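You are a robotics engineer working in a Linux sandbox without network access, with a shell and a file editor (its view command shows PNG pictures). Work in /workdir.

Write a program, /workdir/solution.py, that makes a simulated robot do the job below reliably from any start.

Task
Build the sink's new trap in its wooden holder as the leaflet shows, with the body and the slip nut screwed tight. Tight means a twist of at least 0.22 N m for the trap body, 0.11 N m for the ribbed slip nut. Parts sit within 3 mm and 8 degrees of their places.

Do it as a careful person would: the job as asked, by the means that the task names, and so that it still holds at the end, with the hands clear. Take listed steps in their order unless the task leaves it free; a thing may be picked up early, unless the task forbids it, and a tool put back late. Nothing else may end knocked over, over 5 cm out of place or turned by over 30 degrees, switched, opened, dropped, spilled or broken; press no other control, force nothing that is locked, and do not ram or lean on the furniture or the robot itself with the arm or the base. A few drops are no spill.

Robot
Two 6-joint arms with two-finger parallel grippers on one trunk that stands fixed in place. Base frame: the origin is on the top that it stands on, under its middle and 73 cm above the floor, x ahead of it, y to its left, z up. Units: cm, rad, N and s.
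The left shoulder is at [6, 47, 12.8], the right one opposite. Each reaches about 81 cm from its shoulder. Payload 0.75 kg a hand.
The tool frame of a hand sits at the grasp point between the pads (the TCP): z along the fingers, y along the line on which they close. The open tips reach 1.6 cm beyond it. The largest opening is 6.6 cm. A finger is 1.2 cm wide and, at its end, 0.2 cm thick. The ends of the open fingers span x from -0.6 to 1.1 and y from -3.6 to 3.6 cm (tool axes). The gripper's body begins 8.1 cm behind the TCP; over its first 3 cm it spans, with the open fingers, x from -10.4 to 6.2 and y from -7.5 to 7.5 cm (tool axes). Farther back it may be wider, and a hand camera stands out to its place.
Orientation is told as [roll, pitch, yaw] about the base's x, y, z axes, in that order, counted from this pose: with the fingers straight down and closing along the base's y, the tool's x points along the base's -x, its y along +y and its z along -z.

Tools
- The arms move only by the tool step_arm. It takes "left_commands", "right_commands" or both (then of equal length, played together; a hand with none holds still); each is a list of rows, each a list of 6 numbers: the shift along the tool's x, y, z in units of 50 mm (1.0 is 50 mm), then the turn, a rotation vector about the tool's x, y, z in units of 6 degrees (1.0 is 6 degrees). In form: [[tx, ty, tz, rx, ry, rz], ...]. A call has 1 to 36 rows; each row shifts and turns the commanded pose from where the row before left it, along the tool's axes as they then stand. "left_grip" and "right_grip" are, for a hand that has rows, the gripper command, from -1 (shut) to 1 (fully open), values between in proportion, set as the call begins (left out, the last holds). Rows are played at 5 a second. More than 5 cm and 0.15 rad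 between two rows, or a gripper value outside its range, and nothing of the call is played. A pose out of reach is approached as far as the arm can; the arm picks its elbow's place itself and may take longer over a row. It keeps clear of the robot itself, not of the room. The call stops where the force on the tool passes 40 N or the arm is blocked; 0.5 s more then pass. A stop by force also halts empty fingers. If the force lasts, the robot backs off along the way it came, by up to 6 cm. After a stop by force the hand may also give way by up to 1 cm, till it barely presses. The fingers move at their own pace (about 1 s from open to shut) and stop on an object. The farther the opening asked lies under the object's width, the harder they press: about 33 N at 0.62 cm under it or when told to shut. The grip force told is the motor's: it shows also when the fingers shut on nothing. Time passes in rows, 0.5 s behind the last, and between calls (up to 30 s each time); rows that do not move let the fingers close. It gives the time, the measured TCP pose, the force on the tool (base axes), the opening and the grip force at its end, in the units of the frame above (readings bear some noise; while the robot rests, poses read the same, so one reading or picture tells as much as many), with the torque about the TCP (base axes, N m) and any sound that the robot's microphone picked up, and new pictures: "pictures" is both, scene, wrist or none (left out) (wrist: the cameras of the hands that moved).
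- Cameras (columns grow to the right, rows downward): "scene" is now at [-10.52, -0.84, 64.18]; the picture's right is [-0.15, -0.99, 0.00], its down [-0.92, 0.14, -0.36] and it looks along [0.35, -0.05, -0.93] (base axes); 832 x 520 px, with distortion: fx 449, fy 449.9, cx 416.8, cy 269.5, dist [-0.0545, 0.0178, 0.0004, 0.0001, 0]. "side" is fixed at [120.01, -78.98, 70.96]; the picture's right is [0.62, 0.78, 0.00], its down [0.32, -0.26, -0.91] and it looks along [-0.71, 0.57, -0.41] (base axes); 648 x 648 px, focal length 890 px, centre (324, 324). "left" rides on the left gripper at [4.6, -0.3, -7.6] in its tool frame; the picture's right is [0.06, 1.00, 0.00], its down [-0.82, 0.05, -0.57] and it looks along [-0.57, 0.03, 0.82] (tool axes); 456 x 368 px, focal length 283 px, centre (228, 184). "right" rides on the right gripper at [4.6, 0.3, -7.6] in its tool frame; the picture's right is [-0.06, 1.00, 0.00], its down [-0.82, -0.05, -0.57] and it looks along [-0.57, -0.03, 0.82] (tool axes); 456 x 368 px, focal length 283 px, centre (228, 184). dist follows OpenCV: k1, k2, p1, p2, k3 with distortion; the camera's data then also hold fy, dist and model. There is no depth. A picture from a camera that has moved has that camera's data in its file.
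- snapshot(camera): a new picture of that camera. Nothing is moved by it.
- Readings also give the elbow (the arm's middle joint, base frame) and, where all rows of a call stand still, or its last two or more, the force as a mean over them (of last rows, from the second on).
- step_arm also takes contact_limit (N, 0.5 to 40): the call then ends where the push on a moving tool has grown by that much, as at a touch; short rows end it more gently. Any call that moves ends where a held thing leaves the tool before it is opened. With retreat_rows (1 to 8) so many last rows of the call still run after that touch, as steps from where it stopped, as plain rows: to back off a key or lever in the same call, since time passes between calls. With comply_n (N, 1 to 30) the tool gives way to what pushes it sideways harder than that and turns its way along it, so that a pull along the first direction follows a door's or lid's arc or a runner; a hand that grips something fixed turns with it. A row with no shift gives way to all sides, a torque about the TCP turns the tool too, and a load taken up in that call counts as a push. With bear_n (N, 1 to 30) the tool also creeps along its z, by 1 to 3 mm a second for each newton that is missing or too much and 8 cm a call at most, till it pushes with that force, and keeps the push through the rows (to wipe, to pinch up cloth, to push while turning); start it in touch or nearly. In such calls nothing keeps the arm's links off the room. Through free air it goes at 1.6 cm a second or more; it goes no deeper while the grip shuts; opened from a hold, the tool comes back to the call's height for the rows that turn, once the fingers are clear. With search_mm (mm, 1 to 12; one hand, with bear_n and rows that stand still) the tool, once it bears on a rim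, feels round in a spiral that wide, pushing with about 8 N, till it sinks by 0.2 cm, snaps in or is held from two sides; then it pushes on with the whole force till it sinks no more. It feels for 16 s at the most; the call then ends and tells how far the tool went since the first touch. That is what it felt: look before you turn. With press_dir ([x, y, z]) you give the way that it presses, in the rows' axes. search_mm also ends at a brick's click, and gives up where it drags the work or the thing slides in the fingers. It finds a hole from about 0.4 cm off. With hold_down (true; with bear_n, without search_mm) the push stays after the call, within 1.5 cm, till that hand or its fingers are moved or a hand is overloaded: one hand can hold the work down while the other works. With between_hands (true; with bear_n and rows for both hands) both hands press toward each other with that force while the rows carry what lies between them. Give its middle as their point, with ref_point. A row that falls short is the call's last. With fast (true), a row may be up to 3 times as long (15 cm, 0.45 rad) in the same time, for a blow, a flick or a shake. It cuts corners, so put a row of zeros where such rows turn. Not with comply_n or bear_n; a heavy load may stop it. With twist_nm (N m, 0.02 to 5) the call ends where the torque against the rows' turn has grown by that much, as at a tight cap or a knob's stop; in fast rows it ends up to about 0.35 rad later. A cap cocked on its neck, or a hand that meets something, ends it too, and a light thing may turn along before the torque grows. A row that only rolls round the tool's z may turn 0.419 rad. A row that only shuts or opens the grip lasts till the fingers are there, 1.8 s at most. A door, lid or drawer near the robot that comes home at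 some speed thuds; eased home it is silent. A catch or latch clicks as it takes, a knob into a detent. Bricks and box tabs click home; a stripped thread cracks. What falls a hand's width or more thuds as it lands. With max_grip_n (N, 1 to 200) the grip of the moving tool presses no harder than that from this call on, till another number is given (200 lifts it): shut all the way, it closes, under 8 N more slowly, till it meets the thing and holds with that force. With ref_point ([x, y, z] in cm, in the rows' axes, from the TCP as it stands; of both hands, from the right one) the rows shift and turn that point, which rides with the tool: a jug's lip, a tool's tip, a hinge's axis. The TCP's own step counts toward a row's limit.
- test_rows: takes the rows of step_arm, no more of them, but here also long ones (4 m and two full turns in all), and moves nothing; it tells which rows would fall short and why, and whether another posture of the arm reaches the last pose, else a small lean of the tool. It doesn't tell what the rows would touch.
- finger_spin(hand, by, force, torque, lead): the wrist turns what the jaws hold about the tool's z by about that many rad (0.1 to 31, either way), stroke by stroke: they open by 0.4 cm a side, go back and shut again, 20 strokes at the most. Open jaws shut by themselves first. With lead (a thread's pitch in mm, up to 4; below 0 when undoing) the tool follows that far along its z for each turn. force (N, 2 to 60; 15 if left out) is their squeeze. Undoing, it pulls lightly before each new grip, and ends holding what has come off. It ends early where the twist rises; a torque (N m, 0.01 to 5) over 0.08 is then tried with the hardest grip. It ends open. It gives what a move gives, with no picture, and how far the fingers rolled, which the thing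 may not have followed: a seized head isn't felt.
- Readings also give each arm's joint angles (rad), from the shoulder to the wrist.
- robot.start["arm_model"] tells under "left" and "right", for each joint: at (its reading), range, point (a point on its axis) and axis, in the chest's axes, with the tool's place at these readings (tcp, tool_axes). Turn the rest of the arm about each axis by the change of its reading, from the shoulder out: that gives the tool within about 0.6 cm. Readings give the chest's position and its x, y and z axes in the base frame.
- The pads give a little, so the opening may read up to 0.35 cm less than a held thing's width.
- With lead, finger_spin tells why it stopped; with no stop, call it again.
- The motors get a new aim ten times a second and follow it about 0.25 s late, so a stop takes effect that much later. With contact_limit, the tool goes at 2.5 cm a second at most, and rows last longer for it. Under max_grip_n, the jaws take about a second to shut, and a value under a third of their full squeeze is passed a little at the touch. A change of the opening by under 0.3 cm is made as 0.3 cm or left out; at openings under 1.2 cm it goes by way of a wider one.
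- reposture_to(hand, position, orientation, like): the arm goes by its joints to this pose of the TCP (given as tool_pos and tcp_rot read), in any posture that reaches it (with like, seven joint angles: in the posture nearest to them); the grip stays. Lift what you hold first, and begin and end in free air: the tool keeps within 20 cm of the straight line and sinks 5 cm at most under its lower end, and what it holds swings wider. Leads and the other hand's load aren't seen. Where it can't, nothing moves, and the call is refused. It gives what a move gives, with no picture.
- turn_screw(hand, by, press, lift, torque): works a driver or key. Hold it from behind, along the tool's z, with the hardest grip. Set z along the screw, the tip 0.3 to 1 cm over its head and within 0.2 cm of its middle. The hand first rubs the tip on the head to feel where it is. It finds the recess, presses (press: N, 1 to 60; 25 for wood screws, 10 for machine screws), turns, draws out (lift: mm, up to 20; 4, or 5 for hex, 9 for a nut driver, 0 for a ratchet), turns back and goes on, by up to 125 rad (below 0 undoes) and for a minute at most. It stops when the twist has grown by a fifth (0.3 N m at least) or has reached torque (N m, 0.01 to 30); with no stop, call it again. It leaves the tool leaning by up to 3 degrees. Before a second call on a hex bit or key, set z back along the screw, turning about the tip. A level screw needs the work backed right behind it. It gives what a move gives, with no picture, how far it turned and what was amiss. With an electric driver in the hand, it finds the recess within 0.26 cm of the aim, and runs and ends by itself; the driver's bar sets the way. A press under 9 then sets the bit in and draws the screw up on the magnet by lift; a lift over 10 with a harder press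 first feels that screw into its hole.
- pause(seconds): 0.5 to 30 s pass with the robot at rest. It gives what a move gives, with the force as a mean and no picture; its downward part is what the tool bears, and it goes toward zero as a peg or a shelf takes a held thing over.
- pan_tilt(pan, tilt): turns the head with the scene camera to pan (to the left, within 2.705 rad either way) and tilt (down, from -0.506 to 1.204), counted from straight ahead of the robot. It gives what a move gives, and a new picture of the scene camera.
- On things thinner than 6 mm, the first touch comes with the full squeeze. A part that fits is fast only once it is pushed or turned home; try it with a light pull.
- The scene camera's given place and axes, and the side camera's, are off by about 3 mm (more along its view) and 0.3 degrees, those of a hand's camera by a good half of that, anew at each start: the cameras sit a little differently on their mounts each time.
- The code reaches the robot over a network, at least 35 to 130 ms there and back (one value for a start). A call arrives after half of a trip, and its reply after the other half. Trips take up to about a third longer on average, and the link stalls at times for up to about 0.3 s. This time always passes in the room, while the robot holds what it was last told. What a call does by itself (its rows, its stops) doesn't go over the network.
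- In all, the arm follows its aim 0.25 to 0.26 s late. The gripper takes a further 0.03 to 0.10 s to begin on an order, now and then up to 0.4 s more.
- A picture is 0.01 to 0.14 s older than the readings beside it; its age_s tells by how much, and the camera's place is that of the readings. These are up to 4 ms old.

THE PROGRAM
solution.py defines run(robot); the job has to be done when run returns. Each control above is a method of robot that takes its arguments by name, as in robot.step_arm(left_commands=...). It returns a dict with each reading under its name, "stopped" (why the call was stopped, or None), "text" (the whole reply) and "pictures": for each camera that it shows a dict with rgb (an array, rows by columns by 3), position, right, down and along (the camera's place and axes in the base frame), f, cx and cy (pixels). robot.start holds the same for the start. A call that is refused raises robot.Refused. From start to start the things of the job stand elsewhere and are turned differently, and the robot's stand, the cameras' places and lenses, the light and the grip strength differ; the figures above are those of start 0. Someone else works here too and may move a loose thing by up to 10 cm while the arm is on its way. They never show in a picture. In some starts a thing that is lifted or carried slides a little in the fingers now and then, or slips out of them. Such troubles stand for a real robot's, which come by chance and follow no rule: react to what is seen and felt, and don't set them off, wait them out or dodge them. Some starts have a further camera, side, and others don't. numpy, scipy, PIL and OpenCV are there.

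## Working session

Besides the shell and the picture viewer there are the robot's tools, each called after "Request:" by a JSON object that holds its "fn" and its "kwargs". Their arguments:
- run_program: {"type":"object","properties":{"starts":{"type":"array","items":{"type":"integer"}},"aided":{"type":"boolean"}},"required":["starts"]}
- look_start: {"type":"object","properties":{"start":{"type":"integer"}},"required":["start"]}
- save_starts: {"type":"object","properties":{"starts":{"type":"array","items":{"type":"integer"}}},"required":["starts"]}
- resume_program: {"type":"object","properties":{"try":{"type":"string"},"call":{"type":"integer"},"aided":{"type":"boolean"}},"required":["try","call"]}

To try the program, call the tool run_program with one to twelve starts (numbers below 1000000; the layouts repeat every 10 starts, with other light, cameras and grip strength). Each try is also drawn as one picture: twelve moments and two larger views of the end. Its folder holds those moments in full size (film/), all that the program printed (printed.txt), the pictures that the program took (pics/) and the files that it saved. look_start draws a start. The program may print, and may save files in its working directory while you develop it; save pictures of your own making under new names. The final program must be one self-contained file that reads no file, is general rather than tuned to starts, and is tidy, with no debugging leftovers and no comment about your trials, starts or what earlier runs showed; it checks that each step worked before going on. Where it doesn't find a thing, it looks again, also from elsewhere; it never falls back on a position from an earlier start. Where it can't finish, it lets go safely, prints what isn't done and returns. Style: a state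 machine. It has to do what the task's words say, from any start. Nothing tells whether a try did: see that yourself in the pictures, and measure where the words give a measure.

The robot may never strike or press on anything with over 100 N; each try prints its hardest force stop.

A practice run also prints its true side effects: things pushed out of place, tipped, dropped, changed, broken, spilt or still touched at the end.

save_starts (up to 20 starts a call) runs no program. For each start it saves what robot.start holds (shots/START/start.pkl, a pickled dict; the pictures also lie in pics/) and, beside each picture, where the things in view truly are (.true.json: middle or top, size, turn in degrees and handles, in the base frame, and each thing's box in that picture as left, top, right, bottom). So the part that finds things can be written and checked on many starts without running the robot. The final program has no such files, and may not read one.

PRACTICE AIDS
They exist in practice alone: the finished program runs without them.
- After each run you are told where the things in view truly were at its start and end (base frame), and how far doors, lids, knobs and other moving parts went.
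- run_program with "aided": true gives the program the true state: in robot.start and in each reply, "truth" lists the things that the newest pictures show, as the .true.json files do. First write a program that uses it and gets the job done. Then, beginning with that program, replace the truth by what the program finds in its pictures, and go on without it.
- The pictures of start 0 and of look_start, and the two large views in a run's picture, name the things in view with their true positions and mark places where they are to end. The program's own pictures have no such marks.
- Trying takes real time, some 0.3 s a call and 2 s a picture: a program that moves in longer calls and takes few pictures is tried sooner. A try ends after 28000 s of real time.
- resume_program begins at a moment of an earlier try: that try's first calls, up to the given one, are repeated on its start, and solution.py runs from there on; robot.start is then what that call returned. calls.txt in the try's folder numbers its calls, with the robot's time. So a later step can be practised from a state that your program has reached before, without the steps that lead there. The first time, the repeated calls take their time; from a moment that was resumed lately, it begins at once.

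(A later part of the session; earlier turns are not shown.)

```bash
cd /workdir/runs; grep -v "^      move\|^      rise\|^      lower\|^   look" 044_start108/log.txt | cut -c1-250 | awk '!/recover|choose call/' | head -230
```

```text
== cup survey call 0 t 0 real 0 cpu 1 left  
      scan 1 -> holder [16.  -5.3 -0. ] 0.81 rest [31.2  8.  -0. ] 0.56 nut [ 25.1 -40.5  -0. ] 0.83 pipe [ 25.  -16.3  -0. ] 0.80 cup [  3.3 -21.7  -0. ] 0.76 body [ 6.3 23.8 -0. ] 0.79 washer [ 19.  -22.9  -0. ] 0.73 seal [31.2  7.9  1.2] 0.68 fitt
      mount True [ 4.68  0.23 -7.75]
      grip right lean 0.00 roll -0.0 0.1s
== cup pick call 15 t 36 real 51 cpu 16 right est [  3.31 -21.74  -0.  ] 0.0deg true [3.2, -21.6, 3.0] yaw 41.0 tilt 0
      yaw True 42.8
      shut w5.69
      shut w0.00
   DROP D from [  1.11 -14.81   7.47]
!! setback while at drop (cup): the fingers are empty
== cup examine call 39 t 71 real 94 cpu 18 right est [  1.11 -14.81   0.  ] 0.0deg true [4.3, -6.7, 2.9] yaw -77.0 tilt 68
      stray 11 -> 0.62 [ 4.2 -7.2  3. ] tilt 69 h 26 0.83/88 | 0.58 [ 4.2 -7.2  3. ] tilt 71 h 26 0.77/97 | 0.26 [ 4.3 -8.5  3. ] tilt 179 h -72 0.34/134 7.9s
!! setback while at choose (cup): no hand can get at it
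== cup examine call 47 t 90 real 123 cpu 27 right est [ 1.77 -8.16  1.9 ] 68.5deg true [4.3, -6.7, 2.9] yaw -77.0 tilt 68
      stray 14 -> 0.64 [ 4.3 -7.   3. ] tilt 69 h 25 0.79/107 | 0.24 [ 4.1 -7.3  3.1] tilt 67 h 23 0.42/144 | 0.21 [ 3.6 -7.5  3. ] tilt 89 h 35 0.35/124 8.0s
!! setback while at choose (cup): no hand can get at it
== cup examine call 55 t 109 real 151 cpu 36 right est [ 1.76 -8.16  1.88] 68.5deg true [4.3, -6.7, 2.9] yaw -77.0 tilt 68
      stray 17 -> 0.63 [ 4.3 -7.   3. ] tilt 69 h 25 0.78/106 | 0.20 [ 3.6 -7.5  3.1] tilt 89 h 34 0.34/125 | 0.20 [ 3.6 -7.5  3. ] tilt 90 h 33 0.34/126 8.3s
!! setback while at choose (cup): no hand can get at it
== cup examine call 63 t 128 real 181 cpu 45 right est [ 1.76 -8.16  1.88] 68.4deg true [4.3, -6.7, 2.9] yaw -77.0 tilt 68
      stray 20 -> 0.58 [ 4.3 -7.   3. ] tilt 69 h 25 0.73/106 | 0.25 [ 4.1 -7.3  3.1] tilt 67 h 23 0.44/144 | 0.20 [ 3.6 -7.6  3. ] tilt 90 h 36 0.34/128 8.2s
!! setback while at choose (cup): no hand can get at it
== cup examine call 71 t 148 real 210 cpu 54 right est [ 1.76 -8.16  1.88] 68.5deg true [4.3, -6.7, 2.9] yaw -77.0 tilt 68
      stray 23 -> 0.65 [ 4.3 -7.   3. ] tilt 69 h 25 0.80/106 | 0.25 [ 4.1 -7.3  3.1] tilt 67 h 23 0.44/141 | 0.20 [ 3.5 -7.5  2.8] tilt 90 h 36 0.34/128 8.5s
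!! setback while at choose (cup): no hand can get at it
== cup examine call 79 t 167 real 240 cpu 64 right est [ 1.76 -8.16  1.88] 68.4deg true [4.3, -6.7, 2.9] yaw -77.0 tilt 68
      stray 26 -> 0.62 [ 4.3 -7.   3. ] tilt 69 h 25 0.77/106 | 0.31 [ 4.1 -7.2  3.1] tilt 67 h 24 0.54/144 | 0.23 [ 3.7 -7.5  3.1] tilt 87 h 35 0.38/121 8.1s
!! setback while at choose (cup): no hand can get at it
== cup examine call 87 t 187 real 267 cpu 73 right est [ 1.76 -8.16  1.89] 68.4deg true [4.3, -6.7, 2.9] yaw -77.0 tilt 68
      stray 29 -> 0.62 [ 4.3 -7.   3. ] tilt 69 h 25 0.77/106 | 0.25 [ 4.  -7.2  3. ] tilt 68 h 24 0.43/111 | 0.19 [ 3.7 -7.4  3. ] tilt 89 h 32 0.33/124 8.3s
!! setback while at choose (cup): no hand can get at it
== cup examine call 95 t 206 real 295 cpu 82 right est [ 1.76 -8.16  1.9 ] 68.4deg true [4.3, -6.7, 2.9] yaw -77.0 tilt 68
      stray 32 -> 0.63 [ 4.3 -7.   3. ] tilt 69 h 25 0.78/106 | 0.24 [ 4.1 -7.3  3.1] tilt 67 h 24 0.43/141 | 0.22 [ 3.5 -7.6  3. ] tilt 89 h 33 0.38/124 8.0s
!! setback while at choose (cup): no hand can get at it
== TABLE DONE cup 9 {'name': 'trap cup', 'centre': [4.3, -6.7, 2.9], 'size': [5.8, 5.8, 6.0], 'yaw': -77.0, 'tilt': 68, 'foot_top_z': [-1.9, 7.7]}
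      mount True [ 4.54 -0.18 -7.56]
      grip left lean 0.00 roll 0.8 0.0s
== seal pick call 116 t 249 real 351 cpu 95 left est [31.34  8.05  1.2 ] 0.0deg true [31.4, 8.3, 1.4] yaw -106.0 tilt 0
      open 1.40 w1.37
      shut w0.32
      shut w0.00
   DROP A from [35.6  10.84  9.5 ]
!! setback while at drop (seal): the fingers are empty
== seal examine call 138 t 283 real 389 cpu 96 left est [35.6  10.84  0.  ] 0.0deg true [34.9, 9.8, 0.9] yaw -115.0 tilt 15
      stray 42 -> 0.42 [34.8  9.9  1.6] tilt 8 h 121 0.51/167 | 0.40 [34.8  9.9  1.5] tilt 8 h 121 0.54/169 | 0.12 [34.7 10.3  1.8] tilt 7 h -53 0.40/163 0.7s
      grip left lean 0.25 roll -1.0 0.2s
== seal pick call 146 t 293 real 401 cpu 98 left est [34.85  9.55  0.71] 14.6deg true [34.9, 9.8, 0.9] yaw -115.0 tilt 15
      open 1.40 w1.40
      shut w0.36
      free spot [24. 21.  0.] tilt 1 lean 0.01 roll 0.1 0.4s
      land (-0.3 0.2 5.5|3) (-0.0 -0.4 2.9|2) (-0.1 -0.3 2.6|12)
      open 2.60 w2.48
== TABLE DONE seal 2 {'name': 'black seal', 'centre': [24.1, 21.4, 0.2], 'size': [5.7, 5.7, 0.4], 'yaw': -61.0, 'tilt': 0, 'foot_top_z': [0.0, 0.4]}
      grip left lean 0.17 roll -0.0 0.1s
== body pick call 174 t 336 real 447 cpu 100 left est [ 6.2  23.84  0.  ] 0.0deg true [7.1, 23.2, 3.4] yaw -51.0 tilt 0
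      shut w4.00
      SOUND 191 heard thud
      SOUND 192 heard thud
      shut w0.00
   DROP E from [ 5.58 32.89 10.97]
!! setback while at drop (body): the fingers are empty
== body examine call 194 t 367 real 484 cpu 101 left est [ 5.58 32.89  0.  ] 0.0deg true [-85.4, 29.7, -70.5] yaw 87.0 tilt 90
      stray 54 -> 0.10 [36.  18.2  4. ] tilt 77 h 156 0.23/91 | 0.10 [35.2 22.9  3.4] tilt 180 h -80 0.20/71 | 0.09 [35.  22.4  3.4] tilt 180 h -103 0.20/66 7.0s
== body find call 198 t 376 real 502 cpu 109 left  true [-85.4, 29.7, -70.5] yaw 87.0 tilt 90
      stray 55 -> 0.16 [ 39.  -15.9   3.5] tilt 177 h -57 0.33/64 | 0.14 [36.6 15.8  3.5] tilt 178 h -107 0.28/64 | 0.13 [35.6 18.2  3.3] tilt 178 h 154 0.26/61 15.1s
      stray 56 -> 0.14 [ 38.9 -15.5   3.6] tilt 177 h 17 0.29/62 | 0.12 [36.6 18.7  3.4] tilt 178 h 80 0.24/59 | 0.12 [ 21.7 -37.5   3.5] tilt 174 h 142 0.24/50 16.4s
      stray 57 -> 0.17 [36.5 15.7  3.3] tilt 179 h -4 0.34/62 | 0.14 [36.9 15.8  3.4] tilt 174 h 92 0.31/58 | 0.13 [ 22.1 -36.9   3.2] tilt 176 h 70 0.24/62 16.9s
== body examine call 202 t 427 real 597 cpu 158 left  true [-85.4, 29.7, -70.5] yaw 87.0 tilt 90
      stray 59 -> 0.10 [37.8 22.8  3.3] tilt 175 h -122 0.22/98 | 0.09 [38.  23.2  3.5] tilt 81 h -91 0.24/108 | 0.04 [ 47.8 -49.3   2.9] tilt 90 h 60 0.20/20 9.4s
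== body examine call 206 t 448 real 629 cpu 168 left  true [-85.4, 29.7, -70.5] yaw 87.0 tilt 90
      stray 61 -> 0.11 [ 38.2 -17.3   3.5] tilt 176 h 83 0.22/116 | 0.09 [37.9 -4.9  3.3] tilt 179 h -158 0.19/74 | 0.09 [ 38.4 -13.7   3.4] tilt 179 h -14 0.19/108 5.6s
== body examine call 211 t 465 real 651 cpu 174 right  true [-85.4, 29.7, -70.5] yaw 87.0 tilt 90
      stray 63 -> 0.12 [ 35.9 -12.8   3.4] tilt 180 h -81 0.26/77 | 0.09 [ 46.9 -23.1   3.4] tilt 179 h -40 0.20/81 | 0.09 [ 44.9 -23.3   3.4] tilt 180 h -116 0.19/84 12.5s
== body examine call 215 t 475 real 674 cpu 187 right  true [-85.4, 29.7, -70.5] yaw 87.0 tilt 90
      stray 65 -> 0.02 [-6.5 23.9  2.9] tilt 90 h -75 0.12/50 | 0.02 [ -8.3 -13.5   2.9] tilt 90 h -105 0.11/37 | 0.02 [-9.2 26.7  2.9] tilt 90 h -164 0.15/13 12.1s
== body examine call 219 t 496 real 708 cpu 200 right  true [-85.4, 29.7, -70.5] yaw 87.0 tilt 90
      stray 67 -> 0.12 [38.4 -3.4  3.7] tilt 176 h 56 0.24/98 | 0.09 [36.8  8.1  4. ] tilt 92 h -61 0.21/131 | 0.09 [33.4  4.8  4.9] tilt 168 h 158 0.18/122 14.0s
== body examine call 223 t 513 real 740 cpu 215 right  true [-85.4, 29.7, -70.5] yaw 87.0 tilt 90
      stray 69 -> 0.05 [ 7.1 -1.3  3.7] tilt 176 h 164 0.17/119 | 0.05 [19.8 -7.2  5.8] tilt 5 h -90 0.20/124 | 0.05 [19.8 -7.2  5.8] tilt 5 h -95 0.19/129 14.6s
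== body examine call 228 t 535 real 777 cpu 231 left  true [-85.4, 29.7, -70.5] yaw 87.0 tilt 90
      stray 71 -> 0.17 [ 24.3 -33.1   3.9] tilt 174 h 23 0.50/30 | 0.14 [ 24.7 -33.3   4.1] tilt 173 h -11 0.41/27 | 0.12 [37.1  4.6  3.2] tilt 175 h 2 0.23/90 14.3s
== body examine call 232 t 554 real 810 cpu 246 left  true [-85.4, 29.7, -70.5] yaw 87.0 tilt 90
      stray 73 -> 0.06 [  1.8 -12.3   3.9] tilt 174 h 24 0.18/121 | 0.06 [  6.9 -12.2   3.2] tilt 12 h -135 0.25/157 | 0.06 [  6.8 -12.3   3.6] tilt 173 h 1 0.25/115 9.4s
== body examine call 237 t 577 real 842 cpu 256 right  true [-85.4, 29.7, -70.5] yaw 87.0 tilt 90
      stray 75 -> 0.14 [38.1  4.   3.9] tilt 174 h 123 0.28/58 | 0.14 [33.3  2.5  4.2] tilt 173 h 125 0.28/82 | 0.13 [33.3  2.5  4.2] tilt 173 h 130 0.25/79 14.0s
== body examine call 241 t 592 real 870 cpu 271 right  true [-85.4, 29.7, -70.5] yaw 87.0 tilt 90
      stray 77 -> 0.13 [32.5 10.9  4.1] tilt 91 h 63 0.29/45 | 0.12 [33.8 22.5  3.4] tilt 179 h -91 0.24/85 | 0.11 [33.3 10.6  4. ] tilt 93 h 70 0.24/58 13.8s
== body examine call 246 t 613 real 910 cpu 285 left  true [-85.4, 29.7, -70.5] yaw 87.0 tilt 90
      stray 79 -> 0.15 [34.9 -4.6  3.4] tilt 179 h -24 0.32/56 | 0.13 [35.2 -7.2  2.7] tilt 93 h -59 0.26/54 | 0.12 [34.2  9.   4.8] tilt 174 h -51 0.21/107 10.5s
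== body examine call 250 t 634 real 944 cpu 297 left  true [-85.4, 29.7, -70.5] yaw 87.0 tilt 90
      stray 81 -> 0.12 [ 59.1 -29.3   3.4] tilt 180 h -156 0.21/91 | 0.08 [ 55.1 -22.4   3.3] tilt 179 h 63 0.19/117 | 0.07 [ 40.2 -21.2   3.4] tilt 178 h -62 0.15/127 8.2s
== body examine call 255 t 650 real 970 cpu 305 right  true [-85.4, 29.7, -70.5] yaw 87.0 tilt 90
      stray 83 -> 0.08 [ 57.6 -30.    3.4] tilt 0 h -92 0.22/50 | 0.07 [ 43.7 -22.1   3.2] tilt 173 h 136 0.18/84 | 0.07 [ 45.1 -22.6   3.4] tilt 5 h 115 0.17/107 12.8s
== body examine call 259 t 663 real 997 cpu 319 right  true [-85.4, 29.7, -70.5] yaw 87.0 tilt 90
      stray 85 -> 0.11 [43.4 24.6  3.3] tilt 175 h -147 0.19/133 | 0.10 [43.7 25.   3.4] tilt 171 h -141 0.17/144 | 0.09 [55.9 29.8  3.4] tilt 179 h -7 0.16/104 8.8s
== body examine call 264 t 684 real 1027 cpu 328 left  true [-85.4, 29.7, -70.5] yaw 87.0 tilt 90
      stray 87 -> 0.08 [ 59.  -24.7   3.4] tilt 0 h 130 0.19/101 | 0.06 [ 59.4 -29.    3.4] tilt 180 h -71 0.14/96 | 0.06 [ 59.1 -24.7   3.4] tilt 0 h 167 0.13/83 6.1s
== body examine call 269 t 700 real 1050 cpu 335 right  true [-85.4, 29.7, -70.5] yaw 87.0 tilt 90
      stray 89 -> 0.16 [37.3 11.1  3.4] tilt 175 h 179 0.31/48 | 0.12 [46.9 27.   2.9] tilt 91 h -26 0.26/70 | 0.11 [37.8 22.8  3.9] tilt 80 h -93 0.22/94 12.4s
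== body examine call 274 t 717 real 1083 cpu 349 left  true [-85.4, 29.7, -70.5] yaw 87.0 tilt 90
      stray 91 -> 0.05 [54.9 51.2  3.4] tilt 180 h 15 0.11/103 | 0.05 [54.9 30.8  3.4] tilt 180 h -76 0.12/113 | 0.04 [58.3 51.2  3.4] tilt 0 h -78 0.11/135 7.2s
== body find call 278 t 736 real 1111 cpu 356 left  true [-85.4, 29.7, -70.5] yaw 87.0 tilt 90
      stray 92 -> 0.17 [36.5 15.9  3.4] tilt 179 h -113 0.34/65 | 0.15 [ 21.7 -37.    3.1] tilt 176 h 163 0.27/63 | 0.12 [36.7 18.5  3.4] tilt 178 h -108 0.25/65 19.8s
      stray 93 -> 0.18 [36.5 16.   3.4] tilt 177 h -73 0.37/63 | 0.15 [35.6  8.2  4.8] tilt 178 h 85 0.35/63 | 0.14 [ 38.  -12.8   3.4] tilt 177 h 109 0.29/66 16.8s
      stray 94 -> 0.18 [36.9 15.8  3.4] tilt 173 h 89 0.40/58 | 0.15 [ 21.5 -37.    3.2] tilt 175 h 141 0.29/62 | 0.15 [36.6 15.7  3.3] tilt 179 h -17 0.31/62 16.4s
== body examine call 282 t 790 real 1229 cpu 410 left  true [-85.4, 29.7, -70.5] yaw 87.0 tilt 90
      stray 96 -> 0.15 [37.4 14.2  3.7] tilt 169 h -71 0.30/96 | 0.11 [37.2 14.3  3.6] tilt 172 h -91 0.22/108 | 0.09 [37.6 22.6  3.5] tilt 176 h -97 0.22/97 9.1s
== body examine call 286 t 811 real 1260 cpu 420 left  true [-85.4, 29.7, -70.5] yaw 87.0 tilt 90
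      stray 98 -> 0.11 [ 40.5 -21.8   3.7] tilt 178 h 103 0.24/87 | 0.09 [ 50.7 -21.7   3.4] tilt 179 h 174 0.20/66 | 0.09 [37.4 -9.2  3.5] tilt 178 h 28 0.18/66 12.9s
== body examine call 291 t 826 real 1291 cpu 433 right  true [-85.4, 29.7, -70.5] yaw 87.0 tilt 90
      stray 100 -> 0.07 [37.4 14.5  3.7] tilt 176 h -9 0.15/102 | 0.07 [ 58.6 -45.2   3.4] tilt 0 h 52 0.19/27 | 0.06 [ 59.3 -47.    3.4] tilt 0 h -7 0.17/29 12.9s
== body examine call 296 t 846 real 1321 cpu 447 left  true [-85.4, 29.7, -70.5] yaw 87.0 tilt 90
      stray 102 -> 0.02 [-9.3 26.5  2.9] tilt 90 h -165 0.12/17 | 0.02 [-9.2 26.7  2.9] tilt 90 h -164 0.14/14 | 0.02 [ 20.3 -15.2   3.9] tilt 83 h -71 0.14/93 13.6s
== body examine call 301 t 868 real 1352 cpu 461 right  true [-85.4, 29.7, -70.5] yaw 87.0 tilt 90
      stray 104 -> 0.10 [35.  10.4  2.9] tilt 177 h 161 0.21/103 | 0.10 [33.6  4.7  4.9] tilt 171 h 158 0.20/115 | 0.10 [33.7  4.7  4.4] tilt 174 h 149 0.20/117 14.0s
== body examine call 305 t 885 real 1381 cpu 476 right  true [-85.4, 29.7, -70.5] yaw 87.0 tilt 90
      stray 106 -> 0.06 [ 7.7 -1.7  3.7] tilt 175 h -16 0.21/118 | 0.05 [ 7.6 -1.5  4. ] tilt 176 h -93 0.18/120 | 0.05 [ 20.5 -12.    4.2] tilt 81 h 25 0.24/84 14.8s
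== body examine call 310 t 907 real 1413 cpu 492 left  true [-85.4, 29.7, -70.5] yaw 87.0 tilt 90
      stray 108 -> 0.11 [37.2  4.4  3. ] tilt 175 h -6 0.22/94 | 0.11 [38.  -9.6  3.3] tilt 177 h -142 0.21/98 | 0.11 [35.5  5.8  4.6] tilt 177 h 45 0.21/103 14.3s
== body examine call 314 t 927 real 1444 cpu 507 left  true [-85.4, 29.7, -70.5] yaw 87.0 tilt 90
      stray 110 -> 0.05 [  5.4 -13.    3.3] tilt 3 h -69 0.19/150 | 0.05 [  6.9 -12.3   3.1] tilt 12 h -134 0.22/156 | 0.05 [  6.4 -12.6   3.4] tilt 179 h 120 0.22/123 10.4s
== body examine call 319 t 949 real 1475 cpu 518 right  true [-85.4, 29.7, -70.5] yaw 87.0 tilt 90
      stray 112 -> 0.11 [ 38.5 -20.6   4. ] tilt 174 h 131 0.24/119 | 0.10 [26.5 23.3  3.2] tilt 86 h 165 0.57/14 | 0.09 [36.3  3.4  4.7] tilt 3 h 85 0.20/74 13.6s
== body examine call 323 t 965 real 1504 cpu 533 right  true [-85.4, 29.7, -70.5] yaw 87.0 tilt 90
      stray 114 -> 0.16 [35.9 22.5  3.6] tilt 173 h -156 0.31/72 | 0.11 [32.9 18.8  3.4] tilt 180 h -112 0.26/82 | 0.11 [32.4  8.6  4.2] tilt 89 h 48 0.27/49 14.1s
== body examine call 328 t 986 real 1538 cpu 548 left  true [-85.4, 29.7, -70.5] yaw 87.0 tilt 90
      stray 116 -> 0.17 [35.9 19.9  3.4] tilt 82 h -60 0.29/117 | 0.16 [35.4 -8.7  3.1] tilt 90 h -107 0.38/39 | 0.14 [33.7 -4.5  3.4] tilt 179 h 61 0.34/56 10.5s
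== body examine call 332 t 1007 real 1565 cpu 559 left  true [-85.4, 29.7, -70.5] yaw 87.0 tilt 90
      stray 118 -> 0.08 [ 57.3 -22.1   3.3] tilt 177 h -4 0.18/113 | 0.07 [ 59.3 -28.8   3.4] tilt 0 h -78 0.15/119 | 0.07 [ 58.1 -30.1   3.4] tilt 180 h 20 0.12/86 8.2s
== body examine call 337 t 1024 real 1590 cpu 568 right  true [-85.4, 29.7, -70.5] yaw 87.0 tilt 90
      stray 120 -> 0.07 [ 57.8 -30.2   3.4] tilt 0 h -108 0.20/54 | 0.06 [ 45.4 -23.2   3.4] tilt 5 h -49 0.15/110 | 0.05 [ 44.9 -23.4   3.5] tilt 2 h 28 0.14/108 9.6s
== body examine call 341 t 1036 real 1612 cpu 578 right  true [-85.4, 29.7, -70.5] yaw 87.0 tilt 90
      stray 122 -> 0.13 [37.8 23.2  3.3] tilt 165 h -61 0.21/91 | 0.12 [43.8 24.8  3.5] tilt 171 h -128 0.22/137 | 0.09 [44.  24.6  3.3] tilt 177 h -37 0.16/127 8.6s
== body examine call 346 t 1054 real 1637 cpu 587 left  true [-85.4, 29.7, -70.5] yaw 87.0 tilt 90
      stray 124 -> 0.07 [ 59.3 -24.8   3.4] tilt 0 h -100 0.15/105 | 0.05 [ 59.2 -53.1   3.4] tilt 0 h -128 0.12/104 | 0.05 [ 59.2 -24.7   3.4] tilt 0 h -153 0.11/90 5.3s
== body examine call 351 t 1070 real 1658 cpu 593 right  true [-85.4, 29.7, -70.5] yaw 87.0 tilt 90
      stray 126 -> 0.11 [46.8 27.2  2.7] tilt 93 h -23 0.22/68 | 0.10 [35.6 23.4  3.4] tilt 180 h -160 0.21/105 | 0.10 [37.1 23.1  3.4] tilt 173 h -12 0.19/103 12.7s
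== body examine call 356 t 1086 real 1687 cpu 607 left  true [-85.4, 29.7, -70.5] yaw 87.0 tilt 90
      stray 128 -> 0.04 [58.2 26.8  3.4] tilt 180 h 53 0.09/88 | 0.04 [57.  43.   3.4] tilt 180 h 79 0.12/117 | 0.04 [56.8 30.7  3.4] tilt 180 h -84 0.11/108 6.5s
== body find call 360 t 1105 real 1710 cpu 614 left  true [-85.4, 29.7, -70.5] yaw 87.0 tilt 90
      stray 129 -> 0.18 [36.6 15.8  3.4] tilt 179 h -66 0.37/65 | 0.17 [ 39.  -15.9   3.5] tilt 178 h -47 0.35/65 | 0.15 [ 21.9 -36.9   3.1] tilt 178 h 143 0.28/60 19.9s
      stray 130 -> 0.18 [36.5 16.   3.4] tilt 178 h -78 0.37/63 | 0.12 [35.5  8.2  4.7] tilt 178 h 149 0.29/62 | 0.12 [35.5 18.4  3.4] tilt 180 h 156 0.24/62 16.4s
      stray 131 -> 0.15 [36.6 15.7  3.3] tilt 178 h -25 0.31/62 | 0.15 [36.8 15.8  3.5] tilt 174 h 117 0.33/60 | 0.14 [ 38.  -15.7   3.5] tilt 178 h -34 0.28/61 16.9s
== TABLE DONE body 10 {'name': 'trap body', 'centre': [-85.4, 29.7, -70.5], 'size': [8.2, 5.7, 6.8], 'yaw': 87.0, 'tilt': 90, 'foot_top_z': [-74.5, -66.5]}
      grip right lean 0.00 roll 0.0 0.1s
== pipe pick call 365 t 1158 real 1820 cpu 668 right est [ 24.91 -16.24   0.  ] 0.0deg true [25.0, -16.0, 3.8] yaw -75.0 tilt 0
      shut w3.06
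      shut w0.00
   DROP A from [ 27.11 -16.88   8.17]
!! setback while at drop (pipe): the fingers are empty
== pipe examine call 386 t 1205 real 1851 cpu 670 right est [ 27.11 -16.88   0.  ] 0.0deg true [27.1, -16.8, 3.8] yaw -79.0 tilt 0
      stray 137 -> 0.60 [ 27.1 -16.9   3.8] tilt 0 h 51 0.79/107 | 0.25 [ 28.  -15.3   1.6] tilt 90 h -119 0.35/97 | 0.23 [ 28.  -15.8   1.5] tilt 91 h 56 0.32/71 3.7s
      grip right lean 0.00 roll 0.0 0.1s
== TABLE DONE pipe 1 {'name': 'inlet pipe', 'centre': [27.1, -16.8, 3.8], 'size': [3.1, 3.1, 7.5], 'yaw': -79.0, 'tilt': 0, 'foot_top_z': [0.0, 7.5]}
      grip right lean 0.00 roll 2.0 0.1s
== washer pick call 395 t 1217 real 1869 cpu 675 right est [ 19.04 -23.04  -0.  ] 0.0deg true [19.0, -22.8, 0.4] yaw -14.0 tilt 0
      shut w5.44
!! setback while at pick (washer): the held part is not seen as expected
      shut w0.00
== washer examine call 413 t 1254 real 1909 cpu 676 right est [ 19.16 -23.07   0.  ] 0.0deg true [19.0, -22.8, 0.4] yaw -14.0 tilt 0
      stray 144 -> 0.77 [ 19.1 -23.1   0.4] tilt 0 h -130 0.78/99 | 0.14 [ 18.9 -23.8   2.1] tilt 91 h 58 0.24/92 | 0.12 [ 18.8 -23.9   2.1] tilt 91 h 48 0.21/94 0.5s
      grip right lean 0.00 roll 0.0 0.1s
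== washer pick call 421 t 1268 real 1925 cpu 678 right est [ 19.06 -23.08   0.  ] 0.0deg true [19.0, -22.8, 0.4] yaw -14.0 tilt 0
      shut w4.07
      shut w0.00
   DROP D from [ 16.71 -21.81   9.16]
!! setback while at drop (washer): the fingers are empty
== washer examine call 443 t 1306 real 1968 cpu 679 right est [ 16.71 -21.81   0.  ] 0.0deg true [16.7, -21.7, 0.4] yaw -13.0 tilt 0
      stray 151 -> 0.78 [ 16.7 -22.    0.4] tilt 0 h -115 0.78/99 | 0.12 [ 16.5 -22.8   2.1] tilt 90 h 63 0.24/92 | 0.11 [ 16.5 -22.8   2.1] tilt 89 h -118 0.24/101 0.6s
      grip right lean 0.00 roll -0.0 0.1s
== TABLE DONE washer 3 {'name': 'red washer', 'centre': [16.7, -21.7, 0.4], 'size': [4.0, 4.0, 0.8], 'yaw': -13.0, 'tilt': 0, 'foot_top_z': [0.0, 0.8]}
      grip right lean 0.00 roll -0.0 0.1s
== nut pick call 452 t 1316 real 1982 cpu 681 right est [ 25.41 -40.71  -0.  ] 0.0deg true [25.1, -40.4, 1.2] yaw 34.0 tilt 0
      shut w5.08
      SOUND 470 heard thud
      shut w0.00
   DROP E from [ 21.86 -44.32  11.13]
!! setback while at drop (nut): the fingers are empty
== nut examine call 473 t 1350 real 2024 cpu 682 right est [ 21.86 -44.32   0.  ] 0.0deg true [19.9, -44.7, 1.2] yaw 69.0 tilt 0
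      stray 158 -> 0.78 [ 21.9 -44.3   1.2] tilt 0 h 173 0.85/142 | 0.73 [ 21.8 -44.2   1.2] tilt 179 h 67 0.80/82 | 0.35 [ 12.9 -38.6   2.4] tilt 98 h 46 0.68/107 3.6s
      grip right lean 0.00 roll -0.0 0.1s
== TABLE DONE nut 1 {'name': 'ribbed slip nut', 'centre': [19.9, -44.7, 1.2], 'size': [5.1, 5.1, 2.4], 'yaw': 69.0, 'tilt': 0, 'foot_top_z': [0.0, 2.4]}
      grip right lean 0.00 roll 0.5 0.1s
== fitting pick call 483 t 1371 real 2053 cpu 687 right est [ 30.   -24.93   0.  ] 0.0deg true [29.1, -25.2, 2.0] yaw 151.0 tilt 0
      shut w5.22
      SOUND 501 heard thud
      shut w0.00
   DROP E from [ 26.32 -24.18   9.39]
!! setback while at drop (fitting): the fingers are empty
== fitting examine call 504 t 1404 real 2096 cpu 688 right est [ 26.32 -24.18   0.  ] 0.0deg true [26.1, -21.8, 1.9] yaw 163.0 tilt 67
      stray 165 -> 0.58 [ 26.4 -21.9   2. ] tilt 67 h 89 0.84/70 | 0.57 [ 26.4 -22.    2. ] tilt 67 h 88 0.86/70 | 0.50 [ 26.5 -21.9   2. ] tilt 67 h 89 0.86/69 4.1s
      grip right lean 0.40 roll 0.6 0.1s
== fitting pick call 512 t 1419 real 2118 cpu 694 right est [ 26.14 -23.81   1.22] 67.5deg true [26.1, -21.8, 1.9] yaw 163.0 tilt 67
      shut w5.40
== fitting set_down call 527 t 1440 real 2148 cpu 696 right  true [26.1, -21.8, 8.2] yaw 163.0 tilt 67
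      test right hand would fall short: row 7, 8, 9, 10 (row 7: the arm can't take that pose from this posture; short by 0.4 cm and 0.0 rad; another posture of the arm reaches the last pose)
      test right hand would fall short: row 6, 7, 8, 9, 10 (row 6: the arm can't take that pose from this posture; short by 0.5 cm and 0.0 rad; another posture of the arm reaches the last pose)
      test right hand would fall short: row 7, 8, 9, 10 (row 7: the arm can't take that pose from this posture; short by 0.5 cm and 0.0 rad; another posture of the arm reaches the last pose)
      test right hand would fall short: row 6, 7, 8, 9, 10 (row 6: the arm can't take that pose from this posture; short by 0.4 cm and 0.0 rad; another posture of the arm reaches the last pose)
      test right hand would fall short: row 6 (row 6: the arm can't take that pose from this posture; short by 0.5 cm and 0.0 rad; another posture of the arm reaches the last pose)
      test right hand would fall short: row 6 (row 6: the arm can't take that pose from this posture; short by 0.6 cm and 0.0 rad; another posture of the arm reaches the last pose)
      test right hand would fall short: row 7, 8, 9, 10 (row 7: the arm can't take that pose from this posture; short by 0.7 cm and 0.0 rad; another posture of the arm reaches the last pose)
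      free spot [ 36.   -36.01   0.  ] tilt 0 lean 0.77 roll -0.0 0.7s
      land (-0.2 -0.3 3.8|2) (0.7 0.1 0.6|3) (0.9 0.2 -0.1|5) (3.0 0.3 -0.3|8)
== fitting examine call 547 t 1463 real 2188 cpu 697 right est [ 36.31 -35.98  -0.03] 0.0deg true [36.2, -35.7, 2.0] yaw 76.0 tilt 0
      stray 173 -> 0.67 [ 36.1 -36.    2. ] tilt 0 h -170 0.73/95 | 0.40 [ 37.6 -35.3   2. ] tilt 67 h -152 0.48/102 | 0.39 [ 37.7 -35.4   2. ] tilt 68 h -166 0.48/101 3.3s
      grip right lean 0.00 roll 0.0 0.1s
== TABLE DONE fitting 2 {'name': 'steel waste fitting', 'centre': [36.2, -35.7, 2.0], 'size': [5.6, 5.6, 3.9], 'yaw': 76.0, 'tilt': 0, 'foot_top_z': [0.0, 3.9]}
== end finish call 555 t 1475 real 2208 cpu 701 right  
END todo [] setbacks {'cup': 9, 'seal': 2, 'body': 10, 'pipe': 1, 'washer': 3, 'nut': 1, 'fitting': 2, 'end': 0} calls 560 t 1484 real 2217
```

```bash
cd /workdir/dev; ls; wc -l s*.py dev0.py dev1.py; cat mk.sh; cat drops.txt; cat stop.txt; cat resume.txt 2>/dev/null; ls ../runs | tail
```

```text
a1.py
a2.py
a3.py
bak1
base0.py
c1.py
c2.py
c3.py
c4.py
c4b.py
c5.py
c6.py
c7.py
c8.py
c9.py
d1.py
d2.py
dev0.py
dev1.py
dim.json
dims.py
dm.py
dm1.py
dm2.py
dm3.py
drops.txt
e1.py
e10.py
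e11.py
e2.py
e3.py
e4.py
e5.py
e6.py
e7.py
e8.py
e9.py
ed.py
h1.py
j1.py
j2.py
l1.py
last.sh
lib.py
mk.sh
mont.py
patch_seal.py
queue.txt
r1.py
r2.py
r3.py
r4.py
r5.py
r6.py
r7.py
resume.txt
rp.py
rp1.py
rp2.py
s10_geom.py
s20_parts.py
s30_view.py
s35_fit.py
s40_hand.py
s50_scene.py
s60_bench.py
s70_plan.py
s80_job.py
shapes0.py
show.sh
stop.txt
sv.py
t1.py
t2.py
t3.py
t4.py
tr.py
x0.py
x1.py
   242 s10_geom.py
   156 s20_parts.py
   123 s30_view.py
    96 s35_fit.py
   336 s40_hand.py
   126 s50_scene.py
   213 s60_bench.py
   208 s70_plan.py
   442 s80_job.py
    42 shapes0.py
    19 sv.py
    37 dev0.py
   155 dev1.py
  2195 total
#!/bin/bash
# mk.sh extra files...
cd /workdir/dev
cat s[0-9][0-9]_*.py "$@" > ../solution.py
python3 -m py_compile ../solution.py
table cup:DE seal:A body:DE pipe:AD washer:D nut:E fitting:DE

042_start123 37
041_start109
042_start111
042_start112
042_start114
042_start120
042_start123
042_start2
043_start123
044_start105
044_start108
```

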